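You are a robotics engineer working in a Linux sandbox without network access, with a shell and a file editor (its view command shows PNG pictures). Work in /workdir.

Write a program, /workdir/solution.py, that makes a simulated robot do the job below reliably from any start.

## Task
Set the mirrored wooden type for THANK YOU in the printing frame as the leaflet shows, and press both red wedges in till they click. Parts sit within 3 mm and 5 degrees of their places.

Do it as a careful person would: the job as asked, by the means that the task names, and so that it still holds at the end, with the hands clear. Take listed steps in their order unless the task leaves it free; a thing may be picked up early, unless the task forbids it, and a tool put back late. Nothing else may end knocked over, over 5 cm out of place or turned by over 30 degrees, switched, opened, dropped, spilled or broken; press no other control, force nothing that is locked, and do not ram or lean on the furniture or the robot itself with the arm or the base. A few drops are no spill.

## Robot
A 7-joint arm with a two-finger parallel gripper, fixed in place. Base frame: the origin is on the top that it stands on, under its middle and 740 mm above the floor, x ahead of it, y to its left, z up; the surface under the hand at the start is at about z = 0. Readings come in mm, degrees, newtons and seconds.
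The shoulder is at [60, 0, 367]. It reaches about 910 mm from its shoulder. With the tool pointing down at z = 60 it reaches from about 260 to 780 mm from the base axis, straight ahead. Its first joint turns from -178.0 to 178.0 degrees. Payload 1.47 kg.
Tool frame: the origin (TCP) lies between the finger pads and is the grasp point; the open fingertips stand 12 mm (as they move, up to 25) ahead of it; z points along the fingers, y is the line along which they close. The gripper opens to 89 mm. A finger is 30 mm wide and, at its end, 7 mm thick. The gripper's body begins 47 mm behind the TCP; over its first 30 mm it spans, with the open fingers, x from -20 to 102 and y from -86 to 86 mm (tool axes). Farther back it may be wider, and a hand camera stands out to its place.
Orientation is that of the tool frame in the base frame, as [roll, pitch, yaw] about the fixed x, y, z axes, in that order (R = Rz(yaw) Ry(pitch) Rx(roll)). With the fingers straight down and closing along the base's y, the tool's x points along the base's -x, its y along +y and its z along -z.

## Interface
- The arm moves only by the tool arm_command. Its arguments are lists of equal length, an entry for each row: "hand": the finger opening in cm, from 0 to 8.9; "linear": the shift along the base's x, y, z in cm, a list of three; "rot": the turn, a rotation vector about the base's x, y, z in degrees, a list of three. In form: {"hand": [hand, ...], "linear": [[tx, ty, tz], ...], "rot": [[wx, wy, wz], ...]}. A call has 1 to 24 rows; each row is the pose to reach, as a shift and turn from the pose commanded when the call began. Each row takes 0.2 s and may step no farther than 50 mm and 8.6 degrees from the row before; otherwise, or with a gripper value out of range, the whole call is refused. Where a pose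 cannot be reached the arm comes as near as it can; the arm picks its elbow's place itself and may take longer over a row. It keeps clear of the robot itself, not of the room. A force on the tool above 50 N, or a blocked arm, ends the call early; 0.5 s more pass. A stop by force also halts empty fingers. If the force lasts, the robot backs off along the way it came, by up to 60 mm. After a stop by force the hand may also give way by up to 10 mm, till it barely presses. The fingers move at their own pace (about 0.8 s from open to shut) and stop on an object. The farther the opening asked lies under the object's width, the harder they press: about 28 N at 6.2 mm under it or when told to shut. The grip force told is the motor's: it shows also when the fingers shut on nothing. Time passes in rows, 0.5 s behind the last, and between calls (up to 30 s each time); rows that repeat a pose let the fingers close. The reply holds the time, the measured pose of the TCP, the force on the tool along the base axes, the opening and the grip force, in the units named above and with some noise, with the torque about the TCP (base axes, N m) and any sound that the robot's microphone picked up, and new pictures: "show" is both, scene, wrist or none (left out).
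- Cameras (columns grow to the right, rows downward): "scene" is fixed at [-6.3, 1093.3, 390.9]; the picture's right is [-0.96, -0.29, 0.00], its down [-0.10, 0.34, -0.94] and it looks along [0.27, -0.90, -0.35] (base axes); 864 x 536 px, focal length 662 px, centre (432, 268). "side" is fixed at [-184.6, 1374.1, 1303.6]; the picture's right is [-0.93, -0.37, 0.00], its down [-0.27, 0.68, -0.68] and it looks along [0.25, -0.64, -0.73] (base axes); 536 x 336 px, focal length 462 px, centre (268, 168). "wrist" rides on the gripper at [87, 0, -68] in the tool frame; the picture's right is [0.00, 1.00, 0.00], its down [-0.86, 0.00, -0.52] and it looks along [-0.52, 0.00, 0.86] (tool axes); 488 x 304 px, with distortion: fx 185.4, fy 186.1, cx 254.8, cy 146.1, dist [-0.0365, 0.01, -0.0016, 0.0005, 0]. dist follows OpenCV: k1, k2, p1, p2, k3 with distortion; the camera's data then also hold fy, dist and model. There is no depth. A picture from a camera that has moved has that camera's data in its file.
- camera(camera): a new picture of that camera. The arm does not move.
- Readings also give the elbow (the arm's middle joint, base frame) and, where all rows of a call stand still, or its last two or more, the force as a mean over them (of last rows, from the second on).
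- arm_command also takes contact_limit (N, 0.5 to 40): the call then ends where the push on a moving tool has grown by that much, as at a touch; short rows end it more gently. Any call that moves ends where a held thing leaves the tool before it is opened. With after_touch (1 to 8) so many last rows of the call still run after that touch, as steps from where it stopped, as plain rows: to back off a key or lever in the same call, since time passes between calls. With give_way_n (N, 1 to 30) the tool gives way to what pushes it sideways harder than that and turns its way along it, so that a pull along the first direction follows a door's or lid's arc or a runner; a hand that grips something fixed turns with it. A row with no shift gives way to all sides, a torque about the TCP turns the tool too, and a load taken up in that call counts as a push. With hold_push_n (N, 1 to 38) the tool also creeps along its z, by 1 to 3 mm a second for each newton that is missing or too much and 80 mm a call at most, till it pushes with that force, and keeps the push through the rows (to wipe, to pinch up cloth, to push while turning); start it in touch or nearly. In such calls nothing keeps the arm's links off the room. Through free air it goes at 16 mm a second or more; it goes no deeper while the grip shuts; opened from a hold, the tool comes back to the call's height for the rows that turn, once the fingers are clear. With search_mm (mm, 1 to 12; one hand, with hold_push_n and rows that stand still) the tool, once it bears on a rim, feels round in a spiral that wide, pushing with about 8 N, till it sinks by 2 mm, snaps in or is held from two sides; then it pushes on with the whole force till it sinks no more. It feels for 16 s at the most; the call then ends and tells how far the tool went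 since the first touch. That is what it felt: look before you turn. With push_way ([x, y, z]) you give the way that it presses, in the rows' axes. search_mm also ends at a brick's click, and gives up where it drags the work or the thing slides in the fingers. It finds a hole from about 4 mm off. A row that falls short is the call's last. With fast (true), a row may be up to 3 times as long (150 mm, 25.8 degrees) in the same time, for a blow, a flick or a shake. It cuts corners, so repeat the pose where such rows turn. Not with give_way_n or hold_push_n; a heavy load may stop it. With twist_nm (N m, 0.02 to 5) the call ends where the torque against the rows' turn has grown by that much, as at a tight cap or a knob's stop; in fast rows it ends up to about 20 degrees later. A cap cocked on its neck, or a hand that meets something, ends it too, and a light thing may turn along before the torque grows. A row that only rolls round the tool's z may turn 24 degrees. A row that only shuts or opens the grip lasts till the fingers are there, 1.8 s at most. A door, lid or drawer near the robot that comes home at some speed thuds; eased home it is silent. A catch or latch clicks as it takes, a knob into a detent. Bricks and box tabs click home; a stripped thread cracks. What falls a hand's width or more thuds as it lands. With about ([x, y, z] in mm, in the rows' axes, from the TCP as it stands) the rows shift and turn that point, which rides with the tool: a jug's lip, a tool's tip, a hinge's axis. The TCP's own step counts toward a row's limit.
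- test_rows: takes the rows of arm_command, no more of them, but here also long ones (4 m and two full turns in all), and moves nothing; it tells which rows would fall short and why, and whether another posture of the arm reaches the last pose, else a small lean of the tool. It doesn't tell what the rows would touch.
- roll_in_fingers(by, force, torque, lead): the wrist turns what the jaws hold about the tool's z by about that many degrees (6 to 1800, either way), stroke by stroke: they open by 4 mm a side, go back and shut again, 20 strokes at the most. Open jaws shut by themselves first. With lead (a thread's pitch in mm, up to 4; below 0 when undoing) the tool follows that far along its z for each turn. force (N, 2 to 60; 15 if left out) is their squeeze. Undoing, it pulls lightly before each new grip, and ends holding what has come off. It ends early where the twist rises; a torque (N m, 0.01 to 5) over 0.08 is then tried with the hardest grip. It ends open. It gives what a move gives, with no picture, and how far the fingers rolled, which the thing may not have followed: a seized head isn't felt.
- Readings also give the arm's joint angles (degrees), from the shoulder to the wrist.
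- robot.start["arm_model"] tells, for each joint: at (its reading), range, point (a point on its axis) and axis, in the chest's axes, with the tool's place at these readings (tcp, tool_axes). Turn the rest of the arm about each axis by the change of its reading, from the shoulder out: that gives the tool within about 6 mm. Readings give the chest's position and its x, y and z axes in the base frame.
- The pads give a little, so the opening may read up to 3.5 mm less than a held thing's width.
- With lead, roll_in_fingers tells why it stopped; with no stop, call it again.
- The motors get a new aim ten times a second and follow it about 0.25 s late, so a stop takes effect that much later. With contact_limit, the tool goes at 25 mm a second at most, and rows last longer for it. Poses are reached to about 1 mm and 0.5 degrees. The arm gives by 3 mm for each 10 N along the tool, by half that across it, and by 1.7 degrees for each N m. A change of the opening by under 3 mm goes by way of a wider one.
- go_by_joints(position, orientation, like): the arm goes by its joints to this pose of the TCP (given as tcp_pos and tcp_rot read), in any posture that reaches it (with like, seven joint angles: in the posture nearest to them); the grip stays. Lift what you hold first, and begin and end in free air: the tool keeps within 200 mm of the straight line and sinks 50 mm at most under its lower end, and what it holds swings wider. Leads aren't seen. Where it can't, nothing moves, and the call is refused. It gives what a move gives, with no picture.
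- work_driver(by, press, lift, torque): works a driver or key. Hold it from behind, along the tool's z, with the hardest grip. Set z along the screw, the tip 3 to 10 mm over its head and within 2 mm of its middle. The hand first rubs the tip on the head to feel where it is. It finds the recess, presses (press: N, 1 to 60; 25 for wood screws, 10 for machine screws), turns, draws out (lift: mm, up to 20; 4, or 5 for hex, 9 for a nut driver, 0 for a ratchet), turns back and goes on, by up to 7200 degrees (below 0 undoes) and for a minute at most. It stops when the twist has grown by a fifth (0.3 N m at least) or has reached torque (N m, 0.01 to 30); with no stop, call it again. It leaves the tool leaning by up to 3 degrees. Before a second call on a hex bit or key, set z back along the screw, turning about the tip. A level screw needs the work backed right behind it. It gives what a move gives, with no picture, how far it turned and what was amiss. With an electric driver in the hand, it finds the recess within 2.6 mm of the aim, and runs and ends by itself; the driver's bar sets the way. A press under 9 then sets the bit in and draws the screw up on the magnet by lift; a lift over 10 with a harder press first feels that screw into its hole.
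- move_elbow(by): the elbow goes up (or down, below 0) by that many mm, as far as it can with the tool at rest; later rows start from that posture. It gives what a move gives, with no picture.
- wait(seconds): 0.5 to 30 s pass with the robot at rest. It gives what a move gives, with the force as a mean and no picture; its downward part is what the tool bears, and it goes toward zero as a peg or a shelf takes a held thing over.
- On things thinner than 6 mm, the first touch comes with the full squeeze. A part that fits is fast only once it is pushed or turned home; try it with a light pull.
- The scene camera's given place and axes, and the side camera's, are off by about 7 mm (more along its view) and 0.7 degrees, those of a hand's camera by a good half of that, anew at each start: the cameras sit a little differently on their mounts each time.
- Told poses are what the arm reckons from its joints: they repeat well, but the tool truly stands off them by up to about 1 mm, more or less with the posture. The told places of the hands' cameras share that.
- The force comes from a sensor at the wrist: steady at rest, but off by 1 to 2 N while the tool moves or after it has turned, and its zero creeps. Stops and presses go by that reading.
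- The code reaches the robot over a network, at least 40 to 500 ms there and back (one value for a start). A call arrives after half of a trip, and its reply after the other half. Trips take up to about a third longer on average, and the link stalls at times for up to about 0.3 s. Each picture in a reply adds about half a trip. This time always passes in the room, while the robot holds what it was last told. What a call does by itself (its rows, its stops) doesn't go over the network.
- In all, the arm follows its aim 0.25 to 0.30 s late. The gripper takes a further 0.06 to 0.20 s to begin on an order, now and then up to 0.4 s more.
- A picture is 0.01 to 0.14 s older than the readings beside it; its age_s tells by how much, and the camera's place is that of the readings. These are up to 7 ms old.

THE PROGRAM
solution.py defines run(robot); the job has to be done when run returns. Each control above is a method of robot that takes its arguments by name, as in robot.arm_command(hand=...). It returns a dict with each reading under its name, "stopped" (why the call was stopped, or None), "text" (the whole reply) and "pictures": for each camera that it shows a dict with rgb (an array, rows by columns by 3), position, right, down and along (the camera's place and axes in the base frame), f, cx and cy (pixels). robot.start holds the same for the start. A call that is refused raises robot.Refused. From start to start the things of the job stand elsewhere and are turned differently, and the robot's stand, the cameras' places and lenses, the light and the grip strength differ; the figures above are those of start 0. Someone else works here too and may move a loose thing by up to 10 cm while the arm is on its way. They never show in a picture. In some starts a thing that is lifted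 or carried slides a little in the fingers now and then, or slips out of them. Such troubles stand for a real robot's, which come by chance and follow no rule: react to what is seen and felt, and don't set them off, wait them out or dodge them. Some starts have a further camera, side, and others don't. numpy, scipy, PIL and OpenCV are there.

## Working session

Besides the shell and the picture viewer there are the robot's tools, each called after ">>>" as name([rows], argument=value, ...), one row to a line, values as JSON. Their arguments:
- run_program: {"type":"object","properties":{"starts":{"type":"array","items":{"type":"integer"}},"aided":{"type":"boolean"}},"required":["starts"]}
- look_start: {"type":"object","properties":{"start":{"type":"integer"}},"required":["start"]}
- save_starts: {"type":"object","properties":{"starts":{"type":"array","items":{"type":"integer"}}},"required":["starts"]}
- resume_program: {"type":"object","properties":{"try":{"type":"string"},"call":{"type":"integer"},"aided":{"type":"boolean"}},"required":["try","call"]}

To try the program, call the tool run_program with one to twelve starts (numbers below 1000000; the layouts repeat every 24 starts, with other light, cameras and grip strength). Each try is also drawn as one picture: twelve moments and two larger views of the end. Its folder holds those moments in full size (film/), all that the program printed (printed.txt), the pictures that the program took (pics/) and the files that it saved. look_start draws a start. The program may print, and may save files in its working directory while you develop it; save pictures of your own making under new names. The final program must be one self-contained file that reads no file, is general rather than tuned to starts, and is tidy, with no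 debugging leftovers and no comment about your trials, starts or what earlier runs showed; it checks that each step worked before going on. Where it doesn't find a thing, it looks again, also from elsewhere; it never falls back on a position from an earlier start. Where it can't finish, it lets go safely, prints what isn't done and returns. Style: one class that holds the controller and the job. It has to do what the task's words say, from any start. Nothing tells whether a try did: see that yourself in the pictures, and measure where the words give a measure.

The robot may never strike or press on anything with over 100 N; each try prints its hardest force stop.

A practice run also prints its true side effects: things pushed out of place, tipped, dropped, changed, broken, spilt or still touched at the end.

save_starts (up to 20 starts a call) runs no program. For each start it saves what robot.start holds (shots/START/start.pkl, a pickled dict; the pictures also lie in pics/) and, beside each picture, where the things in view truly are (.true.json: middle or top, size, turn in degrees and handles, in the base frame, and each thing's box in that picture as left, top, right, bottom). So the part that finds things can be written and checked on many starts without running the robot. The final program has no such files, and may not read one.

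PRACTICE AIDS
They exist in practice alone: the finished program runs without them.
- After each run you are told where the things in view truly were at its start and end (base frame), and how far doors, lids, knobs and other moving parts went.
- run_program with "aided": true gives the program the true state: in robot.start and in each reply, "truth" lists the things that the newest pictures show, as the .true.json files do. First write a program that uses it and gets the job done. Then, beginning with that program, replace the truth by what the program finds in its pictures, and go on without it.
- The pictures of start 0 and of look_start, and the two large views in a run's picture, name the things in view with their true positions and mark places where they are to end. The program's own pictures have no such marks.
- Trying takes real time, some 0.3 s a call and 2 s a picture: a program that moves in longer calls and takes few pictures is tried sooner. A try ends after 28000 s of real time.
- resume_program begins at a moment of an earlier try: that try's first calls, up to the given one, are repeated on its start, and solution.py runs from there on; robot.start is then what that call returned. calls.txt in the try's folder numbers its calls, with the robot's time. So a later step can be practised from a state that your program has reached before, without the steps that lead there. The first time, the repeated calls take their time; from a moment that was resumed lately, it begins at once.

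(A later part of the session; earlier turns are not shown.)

```bash
cd /workdir && ls && cat build.sh && cat src/head.py && cat src/job.py
```

```text
__pycache__
base.py
build.sh
cal0.py
ex.py
geo.py
gl.py
lay.py
mont.py
old_explore.py
pics
runs
shots
solution.py
src
start0
sub.py
t1.py
t2.py
t3.py
t4.py
t5.py
t6.py
t7.py
t8.py
t9.py
tv.py
v
#!/bin/bash
# build.sh [final]
cd /workdir
if [ "$1" = final ]; then
  cat src/head.py src/job.py src/plan.py src/move.py src/see.py src/tail.py | grep -v 'debug(' | grep -v 'self.reply = reply' > solution.py
else
  cat src/head.py src/job.py src/plan.py src/move.py src/see.py src/debug.py > solution.py
fi
python3 -m py_compile solution.py && wc -l solution.py
"""Sets the mirrored type for THANK YOU in the printing frame and locks both rows.

Lengths are in mm, angles in degrees, and poses are 4 x 4 matrices in the robot's base frame.
A piece's own axes start in the middle of its foot: z is up and y points to the top of its
letter. The frame's x runs along the rows, away from the red bar, and its y to the top row.
"""
from functools import lru_cache
from itertools import product

import cv2
import numpy as np
from numpy.linalg import inv, norm
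from scipy.optimize import least_squares
from scipy.spatial.transform import Rotation

# The leaflet's rows, each from the closed end of the frame on. D is the diamond block.
ROWS = ((33.5, "THANK"), (-33.5, "YOUD"))
WEDGE = "wedge"

# The frame and its pieces.
FRAME_X, FRAME_Y, WALL_TOP, FLOOR, ROW_END = 104.7, 68.0, 18.0, 8.0, 90.6
FRAME_BOX = ((-FRAME_X, -FRAME_Y, 0.0), (FRAME_X, FRAME_Y, WALL_TOP))
SIZE = {kind: np.array([width, 40.0, 23.0]) for kind, width in
        dict(T=30, H=33, A=34, N=35, K=32, Y=34, O=36, U=31, D=64, E=29, L=28).items()}
SIZE[WEDGE] = np.array([16.0, 39.0, 21.0])
SHOULDER_Z = 21.0  # the wooden face on which a letter stands
WEDGE_PROFILE = [(-5, 0), (5, 0), (8, 7), (8, 21), (-8, 21), (-8, 7)]
SYMMETRIC = ("H", "N", "O", "D", WEDGE)

# Outlines of the raised faces as seen from above: counterclockwise, holes clockwise.
GLYPHS = {
    "T": [[(-3.25, -17.5), (3.25, -17.5), (3.25, 11), (12.5, 11), (12.5, 17.5), (-12.5, 17.5),
           (-12.5, 11), (-3.25, 11)]],
    "H": [[(-14, -17.5), (-7.5, -17.5), (-7.5, -3.25), (7.5, -3.25), (7.5, -17.5), (14, -17.5),
           (14, 17.5), (7.5, 17.5), (7.5, 3.25), (-7.5, 3.25), (-7.5, 17.5), (-14, 17.5)]],
    "A": [[(-14.5, -17.5), (-8.6, -17.5), (-5.9, -10), (5.9, -10), (8.6, -17.5), (14.5, -17.5),
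           (14.5, -15), (3.7, 17.5), (-3.7, 17.5), (-14.5, -15)],
          [(-3.6, -3.5), (0, 6.5), (3.6, -3.5)]],
    "N": [[(-15, -17.5), (-8.9, -17.5), (8.5, 4.6), (8.5, -17.5), (15, -17.5), (15, 17.5),
           (8.9, 17.5), (-8.5, -4.6), (-8.5, 17.5), (-15, 17.5)]],
    "K": [[(13.5, 17.5), (7, 17.5), (7, 4.6), (-6.6, 17.5), (-13.5, 17.5), (-13.5, 15.2), (2.3, 0),
           (-13.5, -15.2), (-13.5, -17.5), (-6.6, -17.5), (7, -4.6), (7, -17.5), (13.5, -17.5)]],
    "Y": [[(-3.25, -17.5), (3.25, -17.5), (3.25, -1.3), (14.5, 14.3), (14.5, 17.5), (8.8, 17.5),
           (0, 5.3), (-8.8, 17.5), (-14.5, 17.5), (-14.5, 14.3), (-3.25, -1.3)]],
    "O": [[(-8.5, -17.5), (8.5, -17.5), (15.5, -10.5), (15.5, 10.5), (8.5, 17.5), (-8.5, 17.5),
           (-15.5, 10.5), (-15.5, -10.5)],
          [(-6, -11), (-9, -8), (-9, 8), (-6, 11), (6, 11), (9, 8), (9, -8), (6, -11)]],
    "U": [[(-13, 17.5), (-13, -11), (-6.8, -17.5), (6.8, -17.5), (13, -11), (13, 17.5), (6.5, 17.5),
           (6.5, -8.5), (4, -11), (-4, -11), (-6.5, -8.5), (-6.5, 17.5)]],
    "D": [[(12, 0), (0, 17), (-12, 0), (0, -17)], [(28, 0), (21, 10), (14, 0), (21, -10)],
          [(-14, 0), (-21, 10), (-28, 0), (-21, -10)]],
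    "E": [[(-12, -17.5), (12, -17.5), (12, 17.5), (-12, 17.5), (-12, 11), (5.5, 11), (5.5, 3.25),
           (-8.3, 3.25), (-8.3, -3.25), (5.5, -3.25), (5.5, -11), (-12, -11)]],
    "L": [[(-11.5, -17.5), (11.5, -17.5), (11.5, 17.5), (5, 17.5), (5, -11), (-11.5, -11)]],
}

# The leaflet's stand, from the middle of the sheet's lower edge. Behind it comes the wall.
SHEET_HALF, SHEET_LENGTH, SHEET_LEAN = 210.0, 300.0, 28.0
SHEET_BOX = ((-SHEET_HALF - 25, -10, 0), (SHEET_HALF + 25, 150, SHEET_LENGTH + 15))
WALL_BOX = ((-2000, 180, 0), (2000, 2000, 2000))
CLOSE = 270.0        # a piece seen from nearer than this is known well enough to be grasped
WORK_RADIUS = 560.0  # how far from the frame pieces are looked for

# What the table shows of the frame and of the sheet: colour, x from and to, y from and to, weight.
FRAME_STENCIL = [("red", -106, -89, -64, 64, 1.5), ("forme", -84, 100, -62, 62, 1.0),
                 ("cloth", -100, 100, 80, 100, 0.4), ("cloth", -100, 100, -100, -80, 0.4),
                 ("cloth", 117, 137, -64, 64, 0.4), ("cloth", -137, -117, -64, 64, 0.4)]
SHEET_STENCIL = [("paper", -205, 205, 0, 20, 1.5), ("cloth", -205, 205, -20, 0, 1.5),
                 ("cloth", -270, -212, -15, 10, 0.6), ("cloth", 212, 270, -15, 10, 0.6)]
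CLOTH_RGB = np.array([135.0, 156.0, 130.0])
CELL = 4.0
MAP_X, MAP_Y = np.arange(-400, 1100, CELL), np.arange(-1000, 1100, CELL)

# The robot: boxes are (low corner, high corner).
SHOULDER = np.array([60.0, 0.0, 367.0])
PLATE = ((-135, -132, 62), (136, 217, 101))
COLUMN = ((0, -60, 101), (120, 60, 420))
HAND_BOXES = [((-22, -50, -70), (28, 50, -47)), ((-36, -52, -150), (38, 52, -70)),
              ((-57, -20, -118), (-30, 20, -70)), ((74, -14, -100), (112, 14, -60)),
              ((38, -8, -135), (80, 8, -85)), ((-42, -42, -290), (42, 42, -150))]
CAMERA_AT, CAMERA_AXIS = np.array([87.0, 0.0, -68.0]), np.array([-0.52, 0.0, 0.86])
WRIST_BACK, WRIST_ASIDE, ARM_LENGTH, TWIST_LIMIT = 246.6, 76.0, 635.0, 165.0
OPENINGS, TIP_LEADS = (0, 20, 34, 40, 46, 55, 65, 89), (24.4, 25.4, 24.8, 24.2, 23.5, 22, 20.2, 12.3)
WIDE_OPEN = 88.0
TIP_HEIGHT = 12.0  # of the fingertips over a held piece's foot: they stay above the frame's walls
LIFT = 45.0        # of a carried piece's foot over the table
HOVER = 55.0       # of the hand over a grasp, while it looks


def pose(position=(0, 0, 0), turn=(0, 0, 0)):
    """The pose with this position and rotation vector."""
    matrix = np.eye(4)
    matrix[:3, :3] = cv2.Rodrigues(np.radians(np.array(turn, float)))[0]
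    matrix[:3, 3] = position
    return matrix


def flat(x, y, z=0.0, yaw=0.0):
    """An upright pose."""
    return pose((x, y, z), (0, 0, yaw))


def downward(x, y, z, yaw):
    """A tool pose with the fingers straight down and the camera on the side that yaw names."""
    return flat(x, y, z, yaw) @ np.diag([1.0, -1.0, -1.0, 1.0])


def apply(matrix, points):
    return np.asarray(points, float) @ matrix[:3, :3].T + matrix[:3, 3]


def turn_of(matrix):
    return Rotation.from_matrix(matrix[:3, :3]).as_rotvec(degrees=True)


def raised(matrix, height):
    return pose((0, 0, height)) @ matrix


def apart(first, second):
    """The distance and the angle between two poses."""
    return norm(first[:3, 3] - second[:3, 3]), norm(turn_of(inv(first) @ second))


def yaw_of(matrix):
    return np.degrees(np.arctan2(matrix[1, 0] - matrix[0, 1], matrix[0, 0] + matrix[1, 1]))


def tilt_of(matrix):
    return np.degrees(np.arccos(np.clip(matrix[2, 2], -1, 1)))


def wrap(angle, period=360.0):
    return (angle + period / 2) % period - period / 2


def corners(box):
    return np.array(list(product(*zip(*box))), float)


def skin(box, spacing):
    """Points spread over the surface of a box."""
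    axes = [np.linspace(a, b, int(np.ceil((b - a) / spacing)) + 1) for a, b in zip(*box)]
    points = np.stack(np.meshgrid(*axes), -1).reshape(-1, 3)
    return points[(np.isclose(points, box[0]) | np.isclose(points, box[1])).any(1)]


def box_of(kind):
    x, y, z = SIZE[kind]
    return (-x / 2, -y / 2, 0.0), (x / 2, y / 2, z)


def box_distance(points, where, box):
    """Signed distance of points from a box that stands at the pose where."""
    low, high = np.asarray(box, float)
    out = np.abs(apply(inv(where), points) - (low + high) / 2) - (high - low) / 2
    return norm(np.maximum(out, 0), axis=-1) + np.minimum(out.max(-1), 0)


def centre_of(kind, where):
    return apply(where, (0, 0, SIZE[kind][2] / 2))


def polar(point):
    """Distance and bearing of a point from the arm's first axis."""
    x, y = np.subtract(point[:2], SHOULDER[:2])
    return np.hypot(x, y), np.degrees(np.arctan2(y, x))


def from_polar(radius, bearing, z):
    return apply(flat(*SHOULDER[:2], 0, bearing), (radius, 0, z))


def twist_of(tool):
    """The last joint's angle for a tool pose, with the elbow upright."""
    return wrap(polar(tool[:3, 3])[1] - yaw_of(tool @ downward(0, 0, 0, 0)))


def in_reach(tool):
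    wrist = apply(tool, (0, 0, -WRIST_BACK))
    inward = SHOULDER - wrist
    inward -= tool[:3, 2] * (inward @ tool[:3, 2])
    span = norm(wrist + WRIST_ASIDE * inward / norm(inward) - SHOULDER)
    return span < ARM_LENGTH and abs(twist_of(tool)) < TWIST_LIMIT


def tip_lead(opening):
    return np.interp(opening, OPENINGS, TIP_LEADS)


def finger_boxes(opening):
    """Fingertip, finger and linkage of both sides, in the tool's frame."""
    inner, tip = opening / 2, tip_lead(opening)
    one = [((-15, inner, tip - 16), (15, inner + 7.5, tip)),
           ((-15, inner, tip - 45), (15, inner + 13, tip - 16)),
           ((-18, inner + 3, tip - 62), (18, inner + 24, tip - 42)),
           ((-18, inner + 15, -90), (18, 64 + opening / 4, tip - 58))]
    return one + [((a[0], -b[1], a[2]), (b[0], -a[1], b[2])) for a, b in one]


@lru_cache(maxsize=None)
def hand_skin(opening):
    return np.concatenate([skin(box, 8) for box in finger_boxes(opening)[::4]]
                          + [skin(box, 18) for box in finger_boxes(opening) + HAND_BOXES])


class Record:
    """A few named values."""

    def __init__(self, **values):
        self.__dict__.update(values)


class Setback(Exception):
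    """A step did not work."""


class Typesetter:
    """Finds the frame and the pieces, and sets them in the leaflet's order."""

    def __init__(self, robot):
        self.robot = robot
        self.shapes, self.templates = self.make_shapes(), self.make_templates()
        self.mount, self.tint = np.eye(4), CLOTH_RGB
        self.frame = self.sheet = self.wall = self.held = None
        self.slots = self.make_slots()
        self.loose, self.leads, self.searched, self.views = [], [], [], []
        self.heard, self.knocks = "", 0
        self.note(robot.start)
        self.aim, self.opening = self.tool, min(self.width, WIDE_OPEN)

    # ------------------------------------------------------------------ the job

    @staticmethod
    def make_slots():
        """The places in the frame, in the order of the work."""
        letters, wedges = [], []
        for y, kinds in ROWS:
            edge = ROW_END
            for kind in kinds:
                letters.append((kind, edge - SIZE[kind][0] / 2, y))
                edge -= SIZE[kind][0]
            wedges.append((WEDGE, (edge - ROW_END) / 2, y))
        return [Record(kind=kind, place=flat(x, y, FLOOR), filled=False) for kind, x, y in letters + wedges]

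    def run(self):
        try:
            self.survey()
            for slot in self.slots:
                self.fill(slot)
            self.check_forme()
            print("THANK YOU is set and both wedges have clicked.")
        except (Setback, self.robot.Refused) as trouble:
            missing = ", ".join(slot.kind for slot in self.slots if not slot.filled)
            print(f"Not done: {trouble}. Still to set: {missing or 'nothing'}.")
        self.withdraw()

    def fill(self, slot):
        for _ in range(8):
            try:
                plan = self.fetch(slot)
                if plan.spot is None:
                    self.insert(slot)
                    return
                self.put_down(plan.spot)
            except Setback as trouble:
                if self.knocks > 2:
                    raise
                print(f"{slot.kind}: {trouble}.")
                self.recover()
        raise Setback(f"{slot.kind} could not be set")

    def fetch(self, slot):
        """Looks at the piece for a slot from just above it, and picks it up."""
        self.straighten_arm()
        for _ in range(6):
            piece = self.locate(slot.kind)
            plan = self.plan_setting(piece, slot) or self.plan_staging(piece, slot)
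            if plan is None:
                self.loose.remove(piece)
                raise Setback("no grasp reaches the piece")
            distance, angle = apart(self.tool, raised(plan.pick, HOVER))
            if piece.range < CLOSE and distance < 20 and angle < 25:
                self.pick_up(piece, plan)
                return plan
            self.travel(raised(plan.pick, HOVER), plan.opening)
            self.take_stock(self.look())
            if piece in self.loose and piece.range >= CLOSE:
                self.loose.remove(piece)
                self.leads.append(piece.pose[:3, 3])
        raise Setback("the piece is not where it was seen")

    def pick_up(self, piece, plan):
        debug('pick', piece.kind, piece.pose[:3, 3], yaw_of(piece.pose), piece.match, 'open', plan.opening, 'twist', twist_of(plan.pick), 'stage', plan.spot is not None)
        self.move(raised(plan.pick, 30), plan.opening)
        if self.feel(plan.pick, limit=6, step=3):
            raise Setback("a finger met something on the way down")
        self.set_fingers(plan.width - 10)
        if not -4.5 < self.width - plan.width < 2.5:
            raise Setback("the fingers did not close on the piece")
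        self.loose.remove(piece)
        grip = inv(self.tool) @ plan.pick @ plan.grip
        grip[1, 3] = plan.grip[1, 3]
        self.held = Record(kind=piece.kind, grip=plan.grip.copy(), width=self.width)
        self.held.grip[:3, 3] = grip[:3, 3]
        self.move(raised(self.aim, max(LIFT - piece.pose[2, 3], 25)))

    def holding(self, where):
        """The tool pose that puts the held piece at this pose."""
        return where @ inv(self.held.grip)

    def insert(self, slot):
        """Lowers the held piece into its row, pushes it home, lets go and checks it."""
        back = 0.0 if slot.kind == WEDGE else 4.0
        for aside in (0, 0, 1.2, -1.2, 2.4, -2.4):
            self.travel(self.holding(self.frame @ slot.place @ pose((-back, 0, LIFT - FLOOR))))
            view = self.look()
            self.follow_grip(view)
            if not self.follow_frame(view, (slot.kind, view.tool @ self.held.grip)):
                continue
            seat = self.frame @ slot.place
            debug('  seat room', self.clearance(self.holding(seat), self.held.width + 2), 'aside', aside)
            if self.clearance(self.holding(seat), self.held.width + 2) < -0.5:
                raise Setback("the piece has slid in the fingers")
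            entry = self.holding(seat @ pose((-back, aside, 0)))
            self.move(raised(entry, 27))
            self.heard = ""
            self.feel(raised(entry, 4), limit=6, step=2)
            depth = WALL_TOP - (self.tool @ self.held.grip)[2, 3]
            debug('  depth', depth, self.force)
            if depth > 2.5:
                break
            self.move(raised(self.aim, 25))
        else:
            raise Setback("the piece does not go into its row")
        if slot.kind == WEDGE:
            self.feel(raised(entry, -4), limit=15, step=1)
        else:
            self.feel(raised(entry, 0.5), limit=8, step=1.5)
            self.feel(self.holding(seat @ pose((1.0, aside, 0.5))), limit=8, step=1)
        debug('  home', (inv(seat) @ self.tool @ self.held.grip)[:3, 3], self.force, self.heard)
        self.release()
        if slot.kind == WEDGE and "snap" not in self.heard:
            self.press_wedge(slot)
        self.move(raised(self.aim, HOVER))
        slot.filled = self.check_slot(slot, self.look())
        if not slot.filled:
            self.leads.append(seat[:3, 3])
            raise Setback("the piece does not sit right")

    def press_wedge(self, slot):
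        """Presses a wedge that has not clicked with the shut fingers."""
        top = self.frame @ slot.place @ downward(-10, 0, SIZE[WEDGE][2] + tip_lead(0), 0)
        top[:3, :3] = self.aim[:3, :3]
        self.move(raised(self.aim, 35))
        self.set_fingers(0)
        self.move(raised(top, 14))
        for limit in (15, 30):
            if "snap" not in self.heard:
                self.feel(raised(top, -10), limit=limit, step=1)
        self.move(raised(self.aim, 10))
        if "snap" not in self.heard:
            self.leads.append(top[:3, 3])
            raise Setback("the wedge did not click")

    def put_down(self, spot):
        """Stands the held piece on a free spot of the table."""
        debug('put down', spot[:3, 3], yaw_of(spot))
        self.travel(self.holding(raised(spot, LIFT)))
        self.move(self.holding(raised(spot, 30)))
        self.feel(self.holding(raised(spot, -8)), limit=4, step=2)
        piece = Record(kind=self.held.kind, pose=spot, match=1.0, range=np.inf, view=None)
        self.release()
        self.loose.append(piece)
        self.move(raised(self.aim, HOVER))

    def release(self):
        width, self.held = self.held.width, None
        self.set_fingers(min(width + 10, WIDE_OPEN))

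    def recover(self):
        """Gets the hand empty and up into free air."""
        if self.held is None and self.opening < self.width - 2:
            self.set_fingers(min(self.width + 10, WIDE_OPEN))
        if self.aim[2, 3] < 80:
            self.move(raised(self.aim, 80 - self.aim[2, 3]))
        if self.held is not None:
            spot = next(self.free_spots(self.held.kind, self.held.grip, self.tool), None)
            if spot is None:
                raise Setback("there is no free spot for the piece")
            self.put_down(spot)
        self.take_stock(self.look())

    def check_slot(self, slot, view):
        """Whether a slot holds its piece; if this picture leaves a doubt, others are taken."""
        for twist in (None, -70, 70):
            if twist is not None:
                view = self.look_at((self.frame @ slot.place)[:3, 3], 180, twist)
            if view is not None and self.follow_frame(view, (slot.kind, self.frame @ slot.place)):
                if self.sits_right(view, slot):
                    return True
        return False

    def check_forme(self):
        """Looks at all the pieces in the frame once more."""
        view = self.look_at(self.frame[:3, 3], 200)
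        for slot in self.slots:
            slot.filled = self.check_slot(slot, view)
        if not all(slot.filled for slot in self.slots):
            raise Setback("a piece has left its place")

    def withdraw(self):
        """Lets go of what is held, on the table, and takes the hand away."""
        try:
            if self.held is not None:
                self.recover()
            self.move(raised(self.aim, max(200 - self.aim[2, 3], 0)))
        except (Setback, self.robot.Refused) as trouble:
            print(f"The hand could not be taken away: {trouble}.")

    # ------------------------------------------------------------------ knowing where things are

    def survey(self):
        """Finds the frame and the leaflet, and looks at the frame from all sides."""
        views = [self.read_picture(picture, name == "wrist")
                 for name, picture in self.robot.start["pictures"].items()]
        x, y, _ = self.tool[:3, 3]
        for twist in (90, 0, -90, -150, 150, 0):
            sheet, sheet_score = self.find_on_table(views, SHEET_STENCIL, 0)
            frame, score = self.find_on_table(views, FRAME_STENCIL, 15)
            debug('survey', frame[:2, 3], yaw_of(frame), score, sheet[:2, 3], yaw_of(sheet), sheet_score)
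            if score > 0.33 and sheet_score > 0.4:
                self.place_furniture(frame, sheet)
                self.straighten_arm()
                if self.calibrate(views):
                    return
            self.move(raised(self.aim, max(380 - self.aim[2, 3], 0)))
            self.move(downward(x, y, 380, polar((x, y))[1] - twist))
            views.append(self.look())
        raise Setback("the printing frame and its leaflet were not found")

    def place_furniture(self, frame, sheet):
        self.frame, self.sheet = frame, sheet
        self.wall = flat(*sheet[:3, 3], yaw_of(sheet) + np.clip(wrap(yaw_of(frame) - yaw_of(sheet)), -8, 8))

    def calibrate(self, views):
        """Measures how the hand camera sits on its mount, then the frame and the pieces round it."""
        first, side = len(self.views), np.sign(twist_of(self.aim)) or 1
        stations = [(130, 330, 30), (50, 230, -30), (-40, 320, -30), (-120, 250, 30),
                    (-80, 300, 150), (0, 300, 100), (0, 300, -100), (80, 300, -150)]
        for count, (twist, distance, along) in enumerate(stations, 1):
            self.look_at(apply(self.frame, (along, 0, 0)), distance, side * twist)
            if count >= 4 and self.fit_mount(self.views[first:]) >= 6:
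                break
        close = self.views[first:]
        views += close
        self.fit_mount(close)
        for view in views:
            view.hidden = self.hand_mask(view)
        frame, _ = self.find_on_table(close, FRAME_STENCIL, 15, self.frame)
        frame, share = self.fit(close, "frame", frame, (20, 20, 0, 0, 0, 3), (12, 6, 3, 1.5))
        debug('calibrated', frame[:2, 3], yaw_of(frame), share, self.mount[:3, 3], turn_of(self.mount))
        if share < 0.5:
            return False
        self.place_furniture(frame, self.find_on_table(views, SHEET_STENCIL, 0, self.sheet)[0])
        for view in views:
            self.take_stock(view)
        return True

    def locate(self, kind):
        """The best known loose piece of a kind; looks round for it if none is known."""
        around = [apply(self.frame @ flat(0, 0, 0, yaw), (320, 0, 0)) for yaw in range(0, 360, 36)]
        around = [point for point in around if self.in_work_area(point)]
        doubtful = [piece.pose[:3, 3] for piece in self.loose if piece.range >= CLOSE]
        asked = False
        for _ in range(40):
            known = [piece for piece in self.loose if piece.kind == kind]
            if known:
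                return max(known, key=lambda piece: piece.match - apart(piece.pose, self.tool)[0] / 2000)
            if not self.leads and not asked:
                asked = True
                self.take_stock(self.look("scene"))
            points = self.leads or doubtful or around
            if not points:
                break
            point = points.pop(np.argmin([norm(point - self.tool[:3, 3]) + norm(point - self.frame[:3, 3])
                                          for point in points]))
            debug('search', kind, point, len(self.leads), len(doubtful), len(around))
            view = self.look_at(point, 320 if points is around else 220)
            self.searched.append(point)
            if view is not None:
                self.take_stock(view)
        self.searched = []
        raise Setback("the piece was not found")

    def in_work_area(self, point):
        return (norm(point - self.frame[:3, 3]) < WORK_RADIUS and polar(point)[0] < 920
                and all(box_distance(point + (0, 0, 70), where, box) > 0 for where, box in
                        ((np.eye(4), PLATE), (self.sheet_face(), SHEET_BOX), (self.wall, WALL_BOX))))

    def look(self, camera="wrist"):
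        reply = self.robot.camera(camera=camera)
        view = self.read_picture(reply["pictures"][camera], camera == "wrist")
        if view.on_hand:
            self.views.append(view)
        return view

    def look_at(self, point, distance, twist=None):
        """A picture of a place on the table, with about this twist of the wrist; None if there is no way."""
        twist = twist_of(self.aim) if twist is None else twist
        twists = sorted(range(-150, 151, 30), key=lambda other: abs(other - twist))
        for lean, further, turn in product((0, 30), (0, 80), [twist] + twists):
            tool = flat(0, 0, 0, polar(point)[1]) @ pose(turn=(0, -lean, 0)) @ downward(0, 0, 0, -turn)
            tool[:3, 3] = (*point[:2], 0) - apply(tool, CAMERA_AT + (distance + further) * CAMERA_AXIS)
            if polar(tool[:3, 3])[0] > 230 and in_reach(tool) and self.clearance(tool, WIDE_OPEN) > 15:
                self.travel(tool, WIDE_OPEN)
                return self.look()
        return None

    def set_pieces(self):
        return [(slot.kind, self.frame @ slot.place) for slot in self.slots if slot.filled]

    def loose_pieces(self):
        return [(piece.kind, piece.pose) for piece in self.loose]

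    def take_stock(self, view):
        """Brings the loose pieces, and the leads to unknown ones, up to date with a picture."""
        forme = apply(self.frame, corners(FRAME_BOX))
        ignore = (self.off_table_mask(view) | self.cover(view, [forme], 1 if view.on_hand else 12)
                  | self.without(view, self.set_pieces()).hidden)
        leads = self.leads
        if view.on_hand:
            leads += [piece.pose[:3, 3] for piece in self.loose if self.is_gone(view, piece)]
            self.loose = [piece for piece in self.loose if not self.is_gone(view, piece)]
            for piece in self.find_letters(view, ignore, 0) + self.find_wedges(view, ignore, 0):
                piece.view, piece.range = view, apart(piece.pose, self.camera(view))[0]
                rivals = [old for old in self.loose if apart(old.pose, piece.pose)[0] < 22]
                if self.in_work_area(piece.pose[:3, 3]) and all(
                        piece.range < max(old.range, CLOSE) for old in rivals):
                    self.loose = [old for old in self.loose if old not in rivals] + [piece]
        ignore |= self.without(view, self.loose_pieces()).hidden
        for point, patch in self.blobs(view, (view.colour["wood"] | view.colour["red"]) & ~ignore, 12):
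            if (self.in_work_area(point) and self.lies_on_cloth(view, patch, ignore)
                    and all(norm(point[:2] - old[:2]) > 40 for old in self.searched)):
                leads.append(point)
        known, self.leads = [piece.pose[:3, 3] for piece in self.loose], []
        for point in reversed(leads):
            if all(norm(point[:2] - other[:2]) > 30 for other in known + self.leads):
                self.leads.append(point)
        debug('  stock', ' '.join(f'{p.kind[0]}({p.pose[0,3]:.0f},{p.pose[1,3]:.0f},{p.match:.2f})' for p in self.loose if p.view is view), len(self.loose), 'leads', [tuple(int(a) for a in p[:2]) for p in self.leads])

    def is_gone(self, view, piece):
        top = apply(piece.pose, corners(box_of(piece.kind)) * (0.6, 0.6, 0) + (0, 0, SIZE[piece.kind][2]))
        return self.sample(view.colour["cloth"], self.project(view, top)[None]).mean() > 0.7

    @staticmethod
    def lies_on_cloth(view, patch, ignore):
        ring = cv2.dilate(patch.astype(np.uint8), np.ones((15, 15), np.uint8)).astype(bool) & ~patch & ~ignore
        return (view.colour["cloth"] & ring).sum() > 0.55 * ring.sum()

    def follow_frame(self, view, *others):
        """Measures the frame anew, past its pieces and these others; tells whether it has stayed."""
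        bare = self.without(view, self.set_pieces() + self.loose_pieces() + list(others))
        frame, share = self.fit([bare], "frame", self.frame, (2, 2, 0.7, 0, 0, 1))
        debug('  frame', (inv(self.frame) @ frame)[:3, 3], yaw_of(inv(self.frame) @ frame), share)
        if share > 0.5:
            self.frame = flat(*frame[:2, 3], 0, yaw_of(frame))
            return True
        self.move(raised(self.aim, max(220 - self.aim[2, 3], 0)))
        views = [self.look(), self.look("scene")]
        frame, _ = self.find_on_table(views, FRAME_STENCIL, 15)
        frame, share = self.fit(views[:1], "frame", frame, (20, 20, 0, 0, 0, 3), (12, 6, 3, 1.5))
        if share < 0.5:
            raise Setback("the frame is not where it was")
        self.frame = frame
        return False

    def follow_grip(self, view):
        """Measures how the held piece sits between the fingers."""
        kind, expected = self.held.kind, view.tool @ self.held.grip
        best, best_share = None, 0.0
        slides = product((0, -4, 4), (0, -4, -8, 4), (0, -10, 10, -20, 20))
        for x, z, pitch in sorted(slides, key=lambda slide: norm(slide * np.array([1, 1, 0.4]))):
            guess = expected @ pose((x, 0, z + TIP_HEIGHT), (0, pitch, 0)) @ pose((0, 0, -TIP_HEIGHT))
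            where, share = self.fit([view], kind, guess, (3, 1, 3, 0, 6, 1), (3, 2, 1.5))
            if share > best_share + 0.03:
                best, best_share = where, share
            if best_share > 0.72:
                break
        if best is not None: debug('  grip', (inv(expected) @ best)[:3, 3], turn_of(inv(expected) @ best), best_share, (x, z, pitch))
        if best_share < 0.5:
            raise Setback("the piece has slid in the fingers")
        self.held.grip = inv(view.tool) @ best

    def sits_right(self, view, slot):
        seat = self.frame @ slot.place
        where, share = self.fit([view], slot.kind, seat, (3, 3, 0, 0, 0, 4), (4, 2, 1.5))
        match = share if slot.kind == WEDGE else self.likeness(view, slot.kind, where)
        distance, angle = apart(seat, where)
        debug('  sits', slot.kind, (inv(seat) @ where)[:2, 3], angle, match)
        return match > (0.45 if slot.kind == WEDGE else 0.75) and distance < 2.4 and angle < 3.5
```

```bash
cd /workdir && cat src/see.py
```

```text
    # ------------------------------------------------------------------ pictures

    def read_picture(self, picture, on_hand):
        """Balances a picture's colours on the green table and sorts its pixels by colour."""
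        rgb = picture["rgb"].astype(np.float32)
        soft = cv2.blur(rgb, (5, 5))[::2, ::2].reshape(-1, 3)
        r, g, b = soft.T
        table = (g > r) & (g - (r + b) / 2 > 0.06 * g) & (g > 45)
        if table.sum() > 300:
            self.tint = np.median(soft[table], axis=0)
        rgb *= (CLOTH_RGB / self.tint).astype(np.float32)
        r, g, b = np.moveaxis(cv2.GaussianBlur(rgb, (0, 0), 0.6), 2, 0)
        total = r + g + b + 25
        warm, rosy, leafy = (r - b) / total, (r - g) / total, (2 * g - r - b) / total
        red = (rosy > 0.21) & (leafy < -0.12)
        wood = (warm > 0.115) & (rosy > 0.02) & ~red & (leafy > -0.1)
        cloth = (leafy > 0.055) & (rosy < -0.015) & (total > 135)
        plain = ~(red | wood | cloth)
        axes = np.stack([picture["right"], picture["down"], picture["along"]], 1)
        u, _, vt = np.linalg.svd(axes)
        told = pose(picture["position"])
        told[:3, :3] = u @ vt
        view = Record(
            told=told, on_hand=on_hand, tool=self.tool, shape=r.shape,
            focal=np.array([picture["f"], picture.get("fy", picture["f"])]),
            centre=np.array([picture["cx"], picture["cy"]]),
            dist=np.array(picture.get("dist", np.zeros(5)), float), opening=self.width,
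            colour=dict(red=red, wood=wood, cloth=cloth, forme=plain | wood, paper=plain & (total > 330)),
            # Each of these steps up by about one or more on entering what it names.
            signal=dict(wood=5 * np.clip(warm, 0, 0.25) * ~red, red=(r - g) / 120,
                        ink=-r / cv2.dilate(r, np.ones((9, 9))).clip(30) * 1.6,
                        frame=-np.clip(2 * g - r - b, 0, 70) / 40))
        view.hidden = self.hand_mask(view)
        return view

    def camera(self, view):
        return view.told @ self.mount if view.on_hand else view.told

    def project(self, view, points):
        """Pixels of points in the base frame; those behind the camera land far outside."""
        local = apply(inv(self.camera(view)), points)
        depth = np.maximum(local[..., 2], 0.25 * norm(local[..., :2], axis=-1) + 1e-6)
        x, y = local[..., 0] / depth, local[..., 1] / depth
        k1, k2, p1, p2, k3 = view.dist
        rr = x * x + y * y
        near = np.minimum(rr, 3.5)
        gain = 1 + near * (k1 + near * (k2 + near * k3))
        return view.centre + view.focal * np.stack(
            [x * gain + 2 * p1 * x * y + p2 * (rr + 2 * x * x),
             y * gain + p1 * (rr + 2 * y * y) + 2 * p2 * x * y], -1)

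    def on_level(self, view, pixel, z):
        """The point at height z that a pixel shows, or None above the horizon."""
        (fx, fy), (cx, cy) = view.focal, view.centre
        lens = np.array([[fx, 0, cx], [0, fy, cy], [0, 0, 1]])
        x, y = cv2.undistortPoints(np.array([[pixel]], float), lens, view.dist).ravel()
        camera = self.camera(view)
        ray = camera[:3, :3] @ (x, y, 1)
        return camera[:3, 3] + ray * (z - camera[2, 3]) / ray[2] if ray[2] < -0.15 else None

    @staticmethod
    def sample(image, pixels, outside=0.0):
        grid = pixels.astype(np.float32).reshape(-1, pixels.shape[-2], 2)
        values = cv2.remap(image.astype(np.float32, copy=False), grid, None, cv2.INTER_LINEAR,
                           borderValue=outside)
        return values.reshape(pixels.shape[:-1])

    def cover(self, view, solids, grow=0):
        """The pixels that convex solids, given by their corners, take up."""
        mask = np.zeros(view.shape, np.uint8)
        for points in solids:
            pairs = (points[:, None] + points[None]).reshape(-1, 3) / 2
            hull = cv2.convexHull((self.project(view, pairs) * 16).astype(np.int32))
            cv2.fillConvexPoly(mask, hull, 1, shift=4)
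        return cv2.dilate(mask, np.ones((2 * grow + 1,) * 2, np.uint8)).astype(bool)

    def without(self, view, pieces):
        """A picture with these pieces, given as kind and pose, blanked out."""
        solids = [apply(where, self.solid(kind)) for kind, where in pieces]
        return Record(**{**vars(view), "hidden": view.hidden | self.cover(view, solids, 2)})

    def hand_mask(self, view):
        boxes = finger_boxes(view.opening) + HAND_BOXES[:1 if view.on_hand else None]
        return self.cover(view, [apply(view.tool, corners(box)) for box in boxes], 2)

    def off_table_mask(self, view):
        """Pixels that show the hand, the robot's stand or the leaflet."""
        solids = [corners(PLATE), corners(COLUMN)]
        if self.sheet is not None:
            solids.append(apply(self.sheet_face(), corners(
                ((-SHEET_HALF, 0, 3), (SHEET_HALF, 1, SHEET_LENGTH)))))
        camera = inv(self.camera(view))
        in_front = [points for points in solids if apply(camera, points)[:, 2].max() > 0]
        mask = view.hidden.copy()
        for points in in_front:
            between = (points[:, None] * 0.75 + points[None] * 0.25).reshape(-1, 3)
            cloud = np.concatenate([between, (points[:, None] + points[None]).reshape(-1, 3) / 2])
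            cloud = cloud[apply(camera, cloud)[:, 2] > 5]
            if len(cloud) > 2:
                patch = np.zeros(view.shape, np.uint8)
                cv2.fillConvexPoly(patch, cv2.convexHull(self.project(view, cloud).astype(np.int32)), 1)
                mask |= patch.astype(bool) & ~view.colour["cloth"]
        return mask

    # ------------------------------------------------------------------ fitting outlines

    @staticmethod
    def prism(outline, low, high, signal, spacing, axes=(0, 1, 2)):
        """Points along a prism's edges, as rows: place, direction, the normals of both faces."""
        ring = np.array([(*corner, 0.0) for corner in outline])
        up, edges = np.array([0.0, 0.0, 1.0]), []
        ways = np.roll(ring, -1, 0) - ring
        sides = np.cross(ways / norm(ways, axis=1)[:, None], up)
        for i, (a, way, side) in enumerate(zip(ring, ways, sides)):
            edges += [(a + high * up, way, side, up), (a + low * up, way, side, -up),
                      (a + low * up, (high - low) * up, side, sides[i - 1])]
        rows = []
        for start, way, first, second in edges:
            length = norm(way)
            if length > 4:
                for step in np.linspace(1.5, length - 1.5, max(2, round(length / spacing))):
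                    rows.append((start + way * step / length, way / length, first, second))
        return signal, np.array(rows)[..., axes]

    def make_shapes(self):
        def rectangle(x0, x1, y):
            return [(x0, -y), (x1, -y), (x1, y), (x0, y)]

        shapes = {WEDGE: [self.prism(WEDGE_PROFILE, -19.5, 19.5, "red", 2, (0, 2, 1))]}
        for kind, outlines in GLYPHS.items():
            x, y, top = SIZE[kind]
            shapes[kind] = [self.prism(rectangle(-x / 2, x / 2, y / 2), 0, SHOULDER_Z, "wood", 3)]
            ink = [self.prism(outline, SHOULDER_Z, top, "ink", 2)[1] for outline in outlines]
            shapes[kind].append(("ink", np.concatenate(ink)))
        _, body = self.prism(rectangle(-FRAME_X, FRAME_X, FRAME_Y), 0, WALL_TOP, "frame", 4)
        _, bar = self.prism(rectangle(-FRAME_X, -ROW_END, FRAME_Y), FLOOR, WALL_TOP, "red", 4)
        shapes["frame"] = [("frame", body[(body[:, 0, 0] > -ROW_END) & (body[:, 0, 2] == WALL_TOP)]),
                           ("red", bar[(bar[:, 0, 0] < -ROW_END - 1) | (bar[:, 0, 2] == WALL_TOP)])]
        return shapes

    def trace(self, view, kind, where, reach):
        """Looks for a thing's outline within reach pixels of where it should be.

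        Returns the outline points found, their pixels and normals, and how many were in view.
        """
        eye = apply(inv(where), self.camera(view)[:3, 3])
        steps = np.arange(-reach - 1, reach + 1.01, 0.5)
        found, expected = [np.zeros((0, 7))], 0
        for signal, edges in self.shapes[kind]:
            facing = np.einsum("nij,nj->ni", edges[:, 2:], eye - edges[:, 0]) > 0
            edges = edges[facing[:, 0] != facing[:, 1]]
            if not len(edges) or signal == "ink" and eye[2] < SIZE[kind][2] + 10:
                continue
            at, way = edges[:, 0], edges[:, 1]
            pixel, ahead, out = self.project(view, apply(
                where, [at, at + 0.2 * way, at + 0.2 * (edges[:, 2] + edges[:, 3])]))
            normal = (ahead - pixel)[:, ::-1] * (1, -1)
            normal *= (np.sign(((out - pixel) * normal).sum(1)) / (norm(normal, axis=1) + 1e-9))[:, None]
            line = pixel[:, None] + normal[:, None] * steps[:, None]
            inside = ((line > 1) & (line < np.array(view.shape[::-1]) - 2)).all((1, 2))
            shown = inside & (self.sample(view.hidden, (pixel - 2 * normal)[None])[0] < 0.5)
            profile = self.sample(view.signal[signal], line)
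            drop = profile[:, :-4] - profile[:, 4:]
            weight = drop * (1 - 0.4 * (steps[2:-2] / reach) ** 2)
            best = weight.argmax(1)
            near = np.abs(np.arange(drop.shape[1]) - best[:, None]) <= 3
            peak = (drop * near).max(1)
            mass = np.maximum(drop - 0.6 * peak[:, None], 0) * near + 1e-9
            offset = mass @ steps[2:-2] / mass.sum(1)
            good = shown & (peak > 0.22)
            if signal == "frame":
                beyond = pixel + normal * (offset[:, None] + 2.5)
                good &= self.sample(view.signal["frame"], beyond[None])[0] < -0.3
            found.append(np.c_[at, pixel + normal * offset[:, None], normal][good])
            expected += shown.sum()
        return np.concatenate(found), expected

    def fit(self, views, kind, guess, spread, reaches=(5, 2.5, 1.5)):
        """Fits a thing's outline to pictures; returns its pose and the share of it that matches.

        spread is how far it may be from the guess along and about its own axes (0: fixed).
        """
        spread = np.array(spread, float)
        free, state = spread > 0, np.zeros(6)

        def place(values):
            state[free] = values
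            return guess @ pose(state[:3], state[3:])

        def errors(values):
            where = place(values)
            misses = [((self.project(view, apply(where, hit[:, :3])) - hit[:, 3:5]) * hit[:, 5:]).sum(1)
                      for view, (hit, _) in zip(views, traces)]
            return np.concatenate(misses + [values / spread[free]])

        for reach in reaches:
            traces = [self.trace(view, kind, place(state[free]), reach) for view in views]
            if sum(len(hit) for hit, _ in traces) < 12:
                return guess, 0.0
            result = least_squares(errors, state[free], loss="soft_l1" if reach > 3 else "cauchy",
                                   f_scale=0.3 + 0.15 * reach, max_nfev=10)
            state[free] = result.x
        matched = (np.abs(result.fun[:-free.sum()]) < 0.8).sum()
        return place(result.x), matched / max(sum(count for _, count in traces), 30)

    def fit_mount(self, views):
        """Fits the hand camera's place on its mount, so that all pictures agree on where the letters are."""
        sightings = {}
        for view in views:
            for piece in self.find_letters(view, self.off_table_mask(view), 0):
                if piece.match > 0.8:
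                    top = apply(piece.pose, (0, 0, SIZE[piece.kind][2]))
                    place = next((place for place in sightings if place[0] == piece.kind
                                  and norm(top - place[1:]) < 25), (piece.kind, *top))
                    sightings.setdefault(place, []).append((view, self.project(view, top)))
        repeated = [seen for seen in sightings.values() if len(seen) > 1]

        def errors(values):
            self.mount = pose(values[:3], values[3:])
            misses = [values / (8, 8, 8, 1, 1, 1)]
            for seen in repeated:
                points = np.array([self.on_level(view, pixel, SIZE["T"][2]) for view, pixel in seen])
                misses.append((points - points.mean(0))[:, :2].ravel())
            return np.concatenate(misses)

        start = np.r_[self.mount[:3, 3], turn_of(self.mount)]
        result = least_squares(errors, start, loss="soft_l1", f_scale=0.5)
        debug('mount', result.x, 'n', [len(seen) for seen in repeated], 'rms', float(np.sqrt(np.mean(result.fun[6:] ** 2))) if repeated else None)
        errors(result.x)
        return sum(len(seen) - 1 for seen in repeated)

    # ------------------------------------------------------------------ finding the frame and the leaflet

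    def table_maps(self, views, z):
        """For each colour, a plan of the level z: +1 where the pictures show it, -1 where not."""
        cells = np.stack(np.broadcast_arrays(MAP_X[None], MAP_Y[:, None], z), -1)
        maps, total = dict.fromkeys(views[0].colour, 0.0), 0.05
        for view in views:
            pixels = self.project(view, cells)
            hidden = view.hidden | self.cover(view, [corners(PLATE)]) * (not view.on_hand)
            trust = (1 - self.sample(hidden, pixels, 1.0)) * (1.0 if view.on_hand else 0.25)
            total = total + trust
            for name, mask in view.colour.items():
                maps[name] = maps[name] + trust * (2 * self.sample(mask, pixels) - 1)
        return {name: (votes / total).astype(np.float32) for name, votes in maps.items()}

    @staticmethod
    def match_stencil(maps, stencil, yaws):
        """The pose at which a stencil best fits the plans, and how well (at most 1)."""
        half = int(max(np.hypot(max(-x0, x1), max(-y0, y1)) for _, x0, x1, y0, y1, _ in stencil) / CELL)
        span = np.arange(-half, half + 1) * CELL
        best = (-np.inf, None)
        for yaw in yaws:
            grid = np.stack(np.broadcast_arrays(span[None], span[:, None], 0.0), -1)
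            x, y, _ = np.moveaxis(apply(flat(0, 0, 0, -yaw), grid), 2, 0)
            kernels = {}
            for name, x0, x1, y0, y1, weight in stencil:
                area = (x >= x0) & (x < x1) & (y >= y0) & (y < y1)
                kernels[name] = kernels.get(name, 0) + np.float32(weight) * area / area.sum()
            score = sum(cv2.filter2D(maps[name], -1, kernel.astype(np.float32),
                                     borderType=cv2.BORDER_CONSTANT) for name, kernel in kernels.items())
            row, column = np.unravel_index(score.argmax(), score.shape)
            if score[row, column] > best[0]:
                best = (score[row, column], flat(MAP_X[column], MAP_Y[row], 0, yaw))
        return best[1], best[0] / sum(entry[-1] for entry in stencil)

    def find_on_table(self, views, stencil, z, near=None):
        maps = self.table_maps(views, z)
        if near is None:
            near, _ = self.match_stencil(maps, stencil, np.arange(0, 360, 6))
        return self.match_stencil(maps, stencil, yaw_of(near) + np.arange(-5, 6))

    def sheet_face(self):
        return self.sheet @ pose(turn=(-SHEET_LEAN, 0, 0))

    # ------------------------------------------------------------------ finding pieces

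    @staticmethod
    def wood_share(kind, x, y):
        """1 where the point (x, y) of a block's top is bare wood, 0 where it is letter."""
        image = np.ones((400, 400), np.uint8)
        cv2.fillPoly(image, [np.int32(np.array(outline) * 64 + 3200) for outline in GLYPHS[kind]], 0, shift=4)
        grid = np.stack([x, y], -1).astype(np.float32) * 4 + 200
        return cv2.remap(cv2.GaussianBlur(image.astype(np.float32), (0, 0), 3.5), grid, None,
                         cv2.INTER_LINEAR, borderValue=1)

    def make_templates(self):
        """Each letter at each turn, as 2 mm cells: its pattern and the cells that it covers."""
        span = np.arange(-26, 27, 2.0)
        grid = np.stack(np.broadcast_arrays(span[None], span[:, None], 0.0), -1)
        names, patterns, covers = [], [], []
        for kind in GLYPHS:
            for yaw in np.arange(0, 180 if kind in SYMMETRIC else 360, 7.5):
                x, y, _ = np.moveaxis(apply(flat(0, 0, 0, -yaw), grid), 2, 0)
                top = (np.abs(x) < SIZE[kind][0] / 2 - 0.5) & (np.abs(y) < SIZE[kind][1] / 2 - 0.5)
                pattern = self.wood_share(kind, x, y)
                pattern = (pattern - pattern[top].mean()) * top
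                names.append((kind, yaw))
                patterns.append(pattern.ravel() / norm(pattern))
                covers.append(top.ravel())
        return names, np.array(patterns, np.float32).T, np.array(covers, np.float32).T

    def likeness(self, view, kind, where):
        """How well the picture shows this letter at this pose: a correlation, at most 1."""
        width, length, top = SIZE[kind]
        x, y = np.meshgrid(np.arange(1 - width / 2, width / 2), np.arange(1 - length / 2, length / 2))
        pixels = self.project(view, apply(where, np.stack([x, y, 0 * x + top - 1], -1)))
        shown = self.sample(view.hidden, pixels, 1.0) < 0.5
        seen = self.sample(view.signal["wood"] - view.signal["ink"], pixels)[shown]
        if shown.mean() < 0.75 or seen.std() < 0.1:
            return 0.0
        green = self.sample(view.colour["cloth"], pixels)[shown].mean()
        return np.corrcoef(seen, self.wood_share(kind, x, y)[shown])[0, 1] - green

    def find_letters(self, view, ignore, level):
        """The blocks that stand letter up at this level, outside the pixels to ignore."""
        eye = self.camera(view)[:3, 3]
        span = np.arange(-1, 1, 1 / min(0.8 * (eye[2] - level), 250)) * min(1.6 * (eye[2] - level), 500)
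        middle = eye + self.camera(view)[:3, 2] * (eye[2] - level) * 0.5
        cells = np.stack(np.broadcast_arrays(middle[0] + span[None], middle[1] + span[:, None],
                                             level + SHOULDER_Z + 1), -1)
        pixels = self.project(view, cells)
        wood = self.sample(view.colour["wood"] & ~ignore, pixels)
        other = self.sample(view.colour["cloth"] | view.colour["red"] | ignore, pixels, 1.0)
        shade = self.sample(view.signal["wood"] - view.signal["ink"], pixels)
        contrast = cv2.blur(shade ** 2, (13, 13)) - cv2.blur(shade, (13, 13)) ** 2
        likely = (cv2.blur(wood, (17, 17)) > 0.2) & (cv2.blur(other, (13, 13)) < 0.06) & (contrast > 0.04)
        rows, columns = np.nonzero(likely[13:-13, 13:-13])
        if not len(rows):
            return []

        def windows(image):
            return np.lib.stride_tricks.sliding_window_view(image, (27, 27))[rows, columns].reshape(len(rows), -1)

        names, patterns, covers = self.templates
        seen = windows(shade)
        count = covers.sum(0)
        scatter = np.maximum(seen ** 2 @ covers - (seen @ covers) ** 2 / count, 1.0)
        score = seen @ patterns / np.sqrt(scatter) - 1.5 * (windows(other) @ covers) / count
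        places, found = cells[rows + 13, columns + 13], []
        while score.max() > 0.5:
            best = np.unravel_index(score.argmax(), score.shape)[0]
            apart = norm(places - places[best], axis=1)
            local = np.where(apart[:, None] < 9, score, -1)
            tried = {}
            for index in np.argsort(-local.max(0))[:25]:
                kind, yaw = names[index]
                if kind not in tried and len(tried) < 3 and local[:, index].max() > score.max() - 0.15:
                    guess = flat(*places[local[:, index].argmax()][:2], level, yaw)
                    where, share = self.fit([view], kind, guess, (3, 3, 0, 0, 0, 6), (2.5, 1.5))
                    tried[kind] = Record(kind=kind, pose=where, match=self.likeness(view, kind, where) * (share > 0.55))
            winner = max(tried.values(), key=lambda piece: piece.match)
            if winner.match > 0.72:
                found.append(winner)
            score[apart < (28 if winner.match > 0.72 else 12)] = -1
        return found

    def blobs(self, view, mask, z):
        """Patches of a mask that are the size of a piece: their place at height z and pixels."""
        count, labels, stats, centres = cv2.connectedComponentsWithStats(mask.astype(np.uint8))
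        eye, found = self.camera(view), []
        for label in range(1, count):
            point = self.on_level(view, centres[label], z) if stats[label, 4] > 12 else None
            if point is not None:
                depth = apply(inv(eye), point)[2]
                area = stats[label, 4] * depth ** 3 / norm(point - eye[:3, 3]) / view.focal.prod()
                if 150 < area < 7000:
                    found.append((point, labels == label))
        return found

    def overlap(self, view, kind, where, patch):
        drawn = self.cover(view, [apply(where, self.solid(kind))]) & ~view.hidden
        return (drawn & patch).sum() / max((drawn | patch).sum(), 1)

    @staticmethod
    def solid(kind):
        if kind == WEDGE:
            return np.array([(x, y, z) for x, z in WEDGE_PROFILE for y in (-19.5, 19.5)], float)
        return corners(box_of(kind))

    def find_wedges(self, view, ignore, level):
        found = []
        for point, patch in self.blobs(view, view.colour["red"] & ~ignore, level + 11):
            guesses = [flat(*point[:2], level, yaw) for yaw in range(0, 180, 15)]
            guess = max(guesses, key=lambda where: self.overlap(view, WEDGE, where, patch))
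            where, share = self.fit([view], WEDGE, guess, (3, 3, 0, 0, 0, 10), (4, 2, 1.5))
            if share > 0.75 and self.overlap(view, WEDGE, where, patch) > 0.55:
                found.append(Record(kind=WEDGE, pose=where, match=share))
        return found
```

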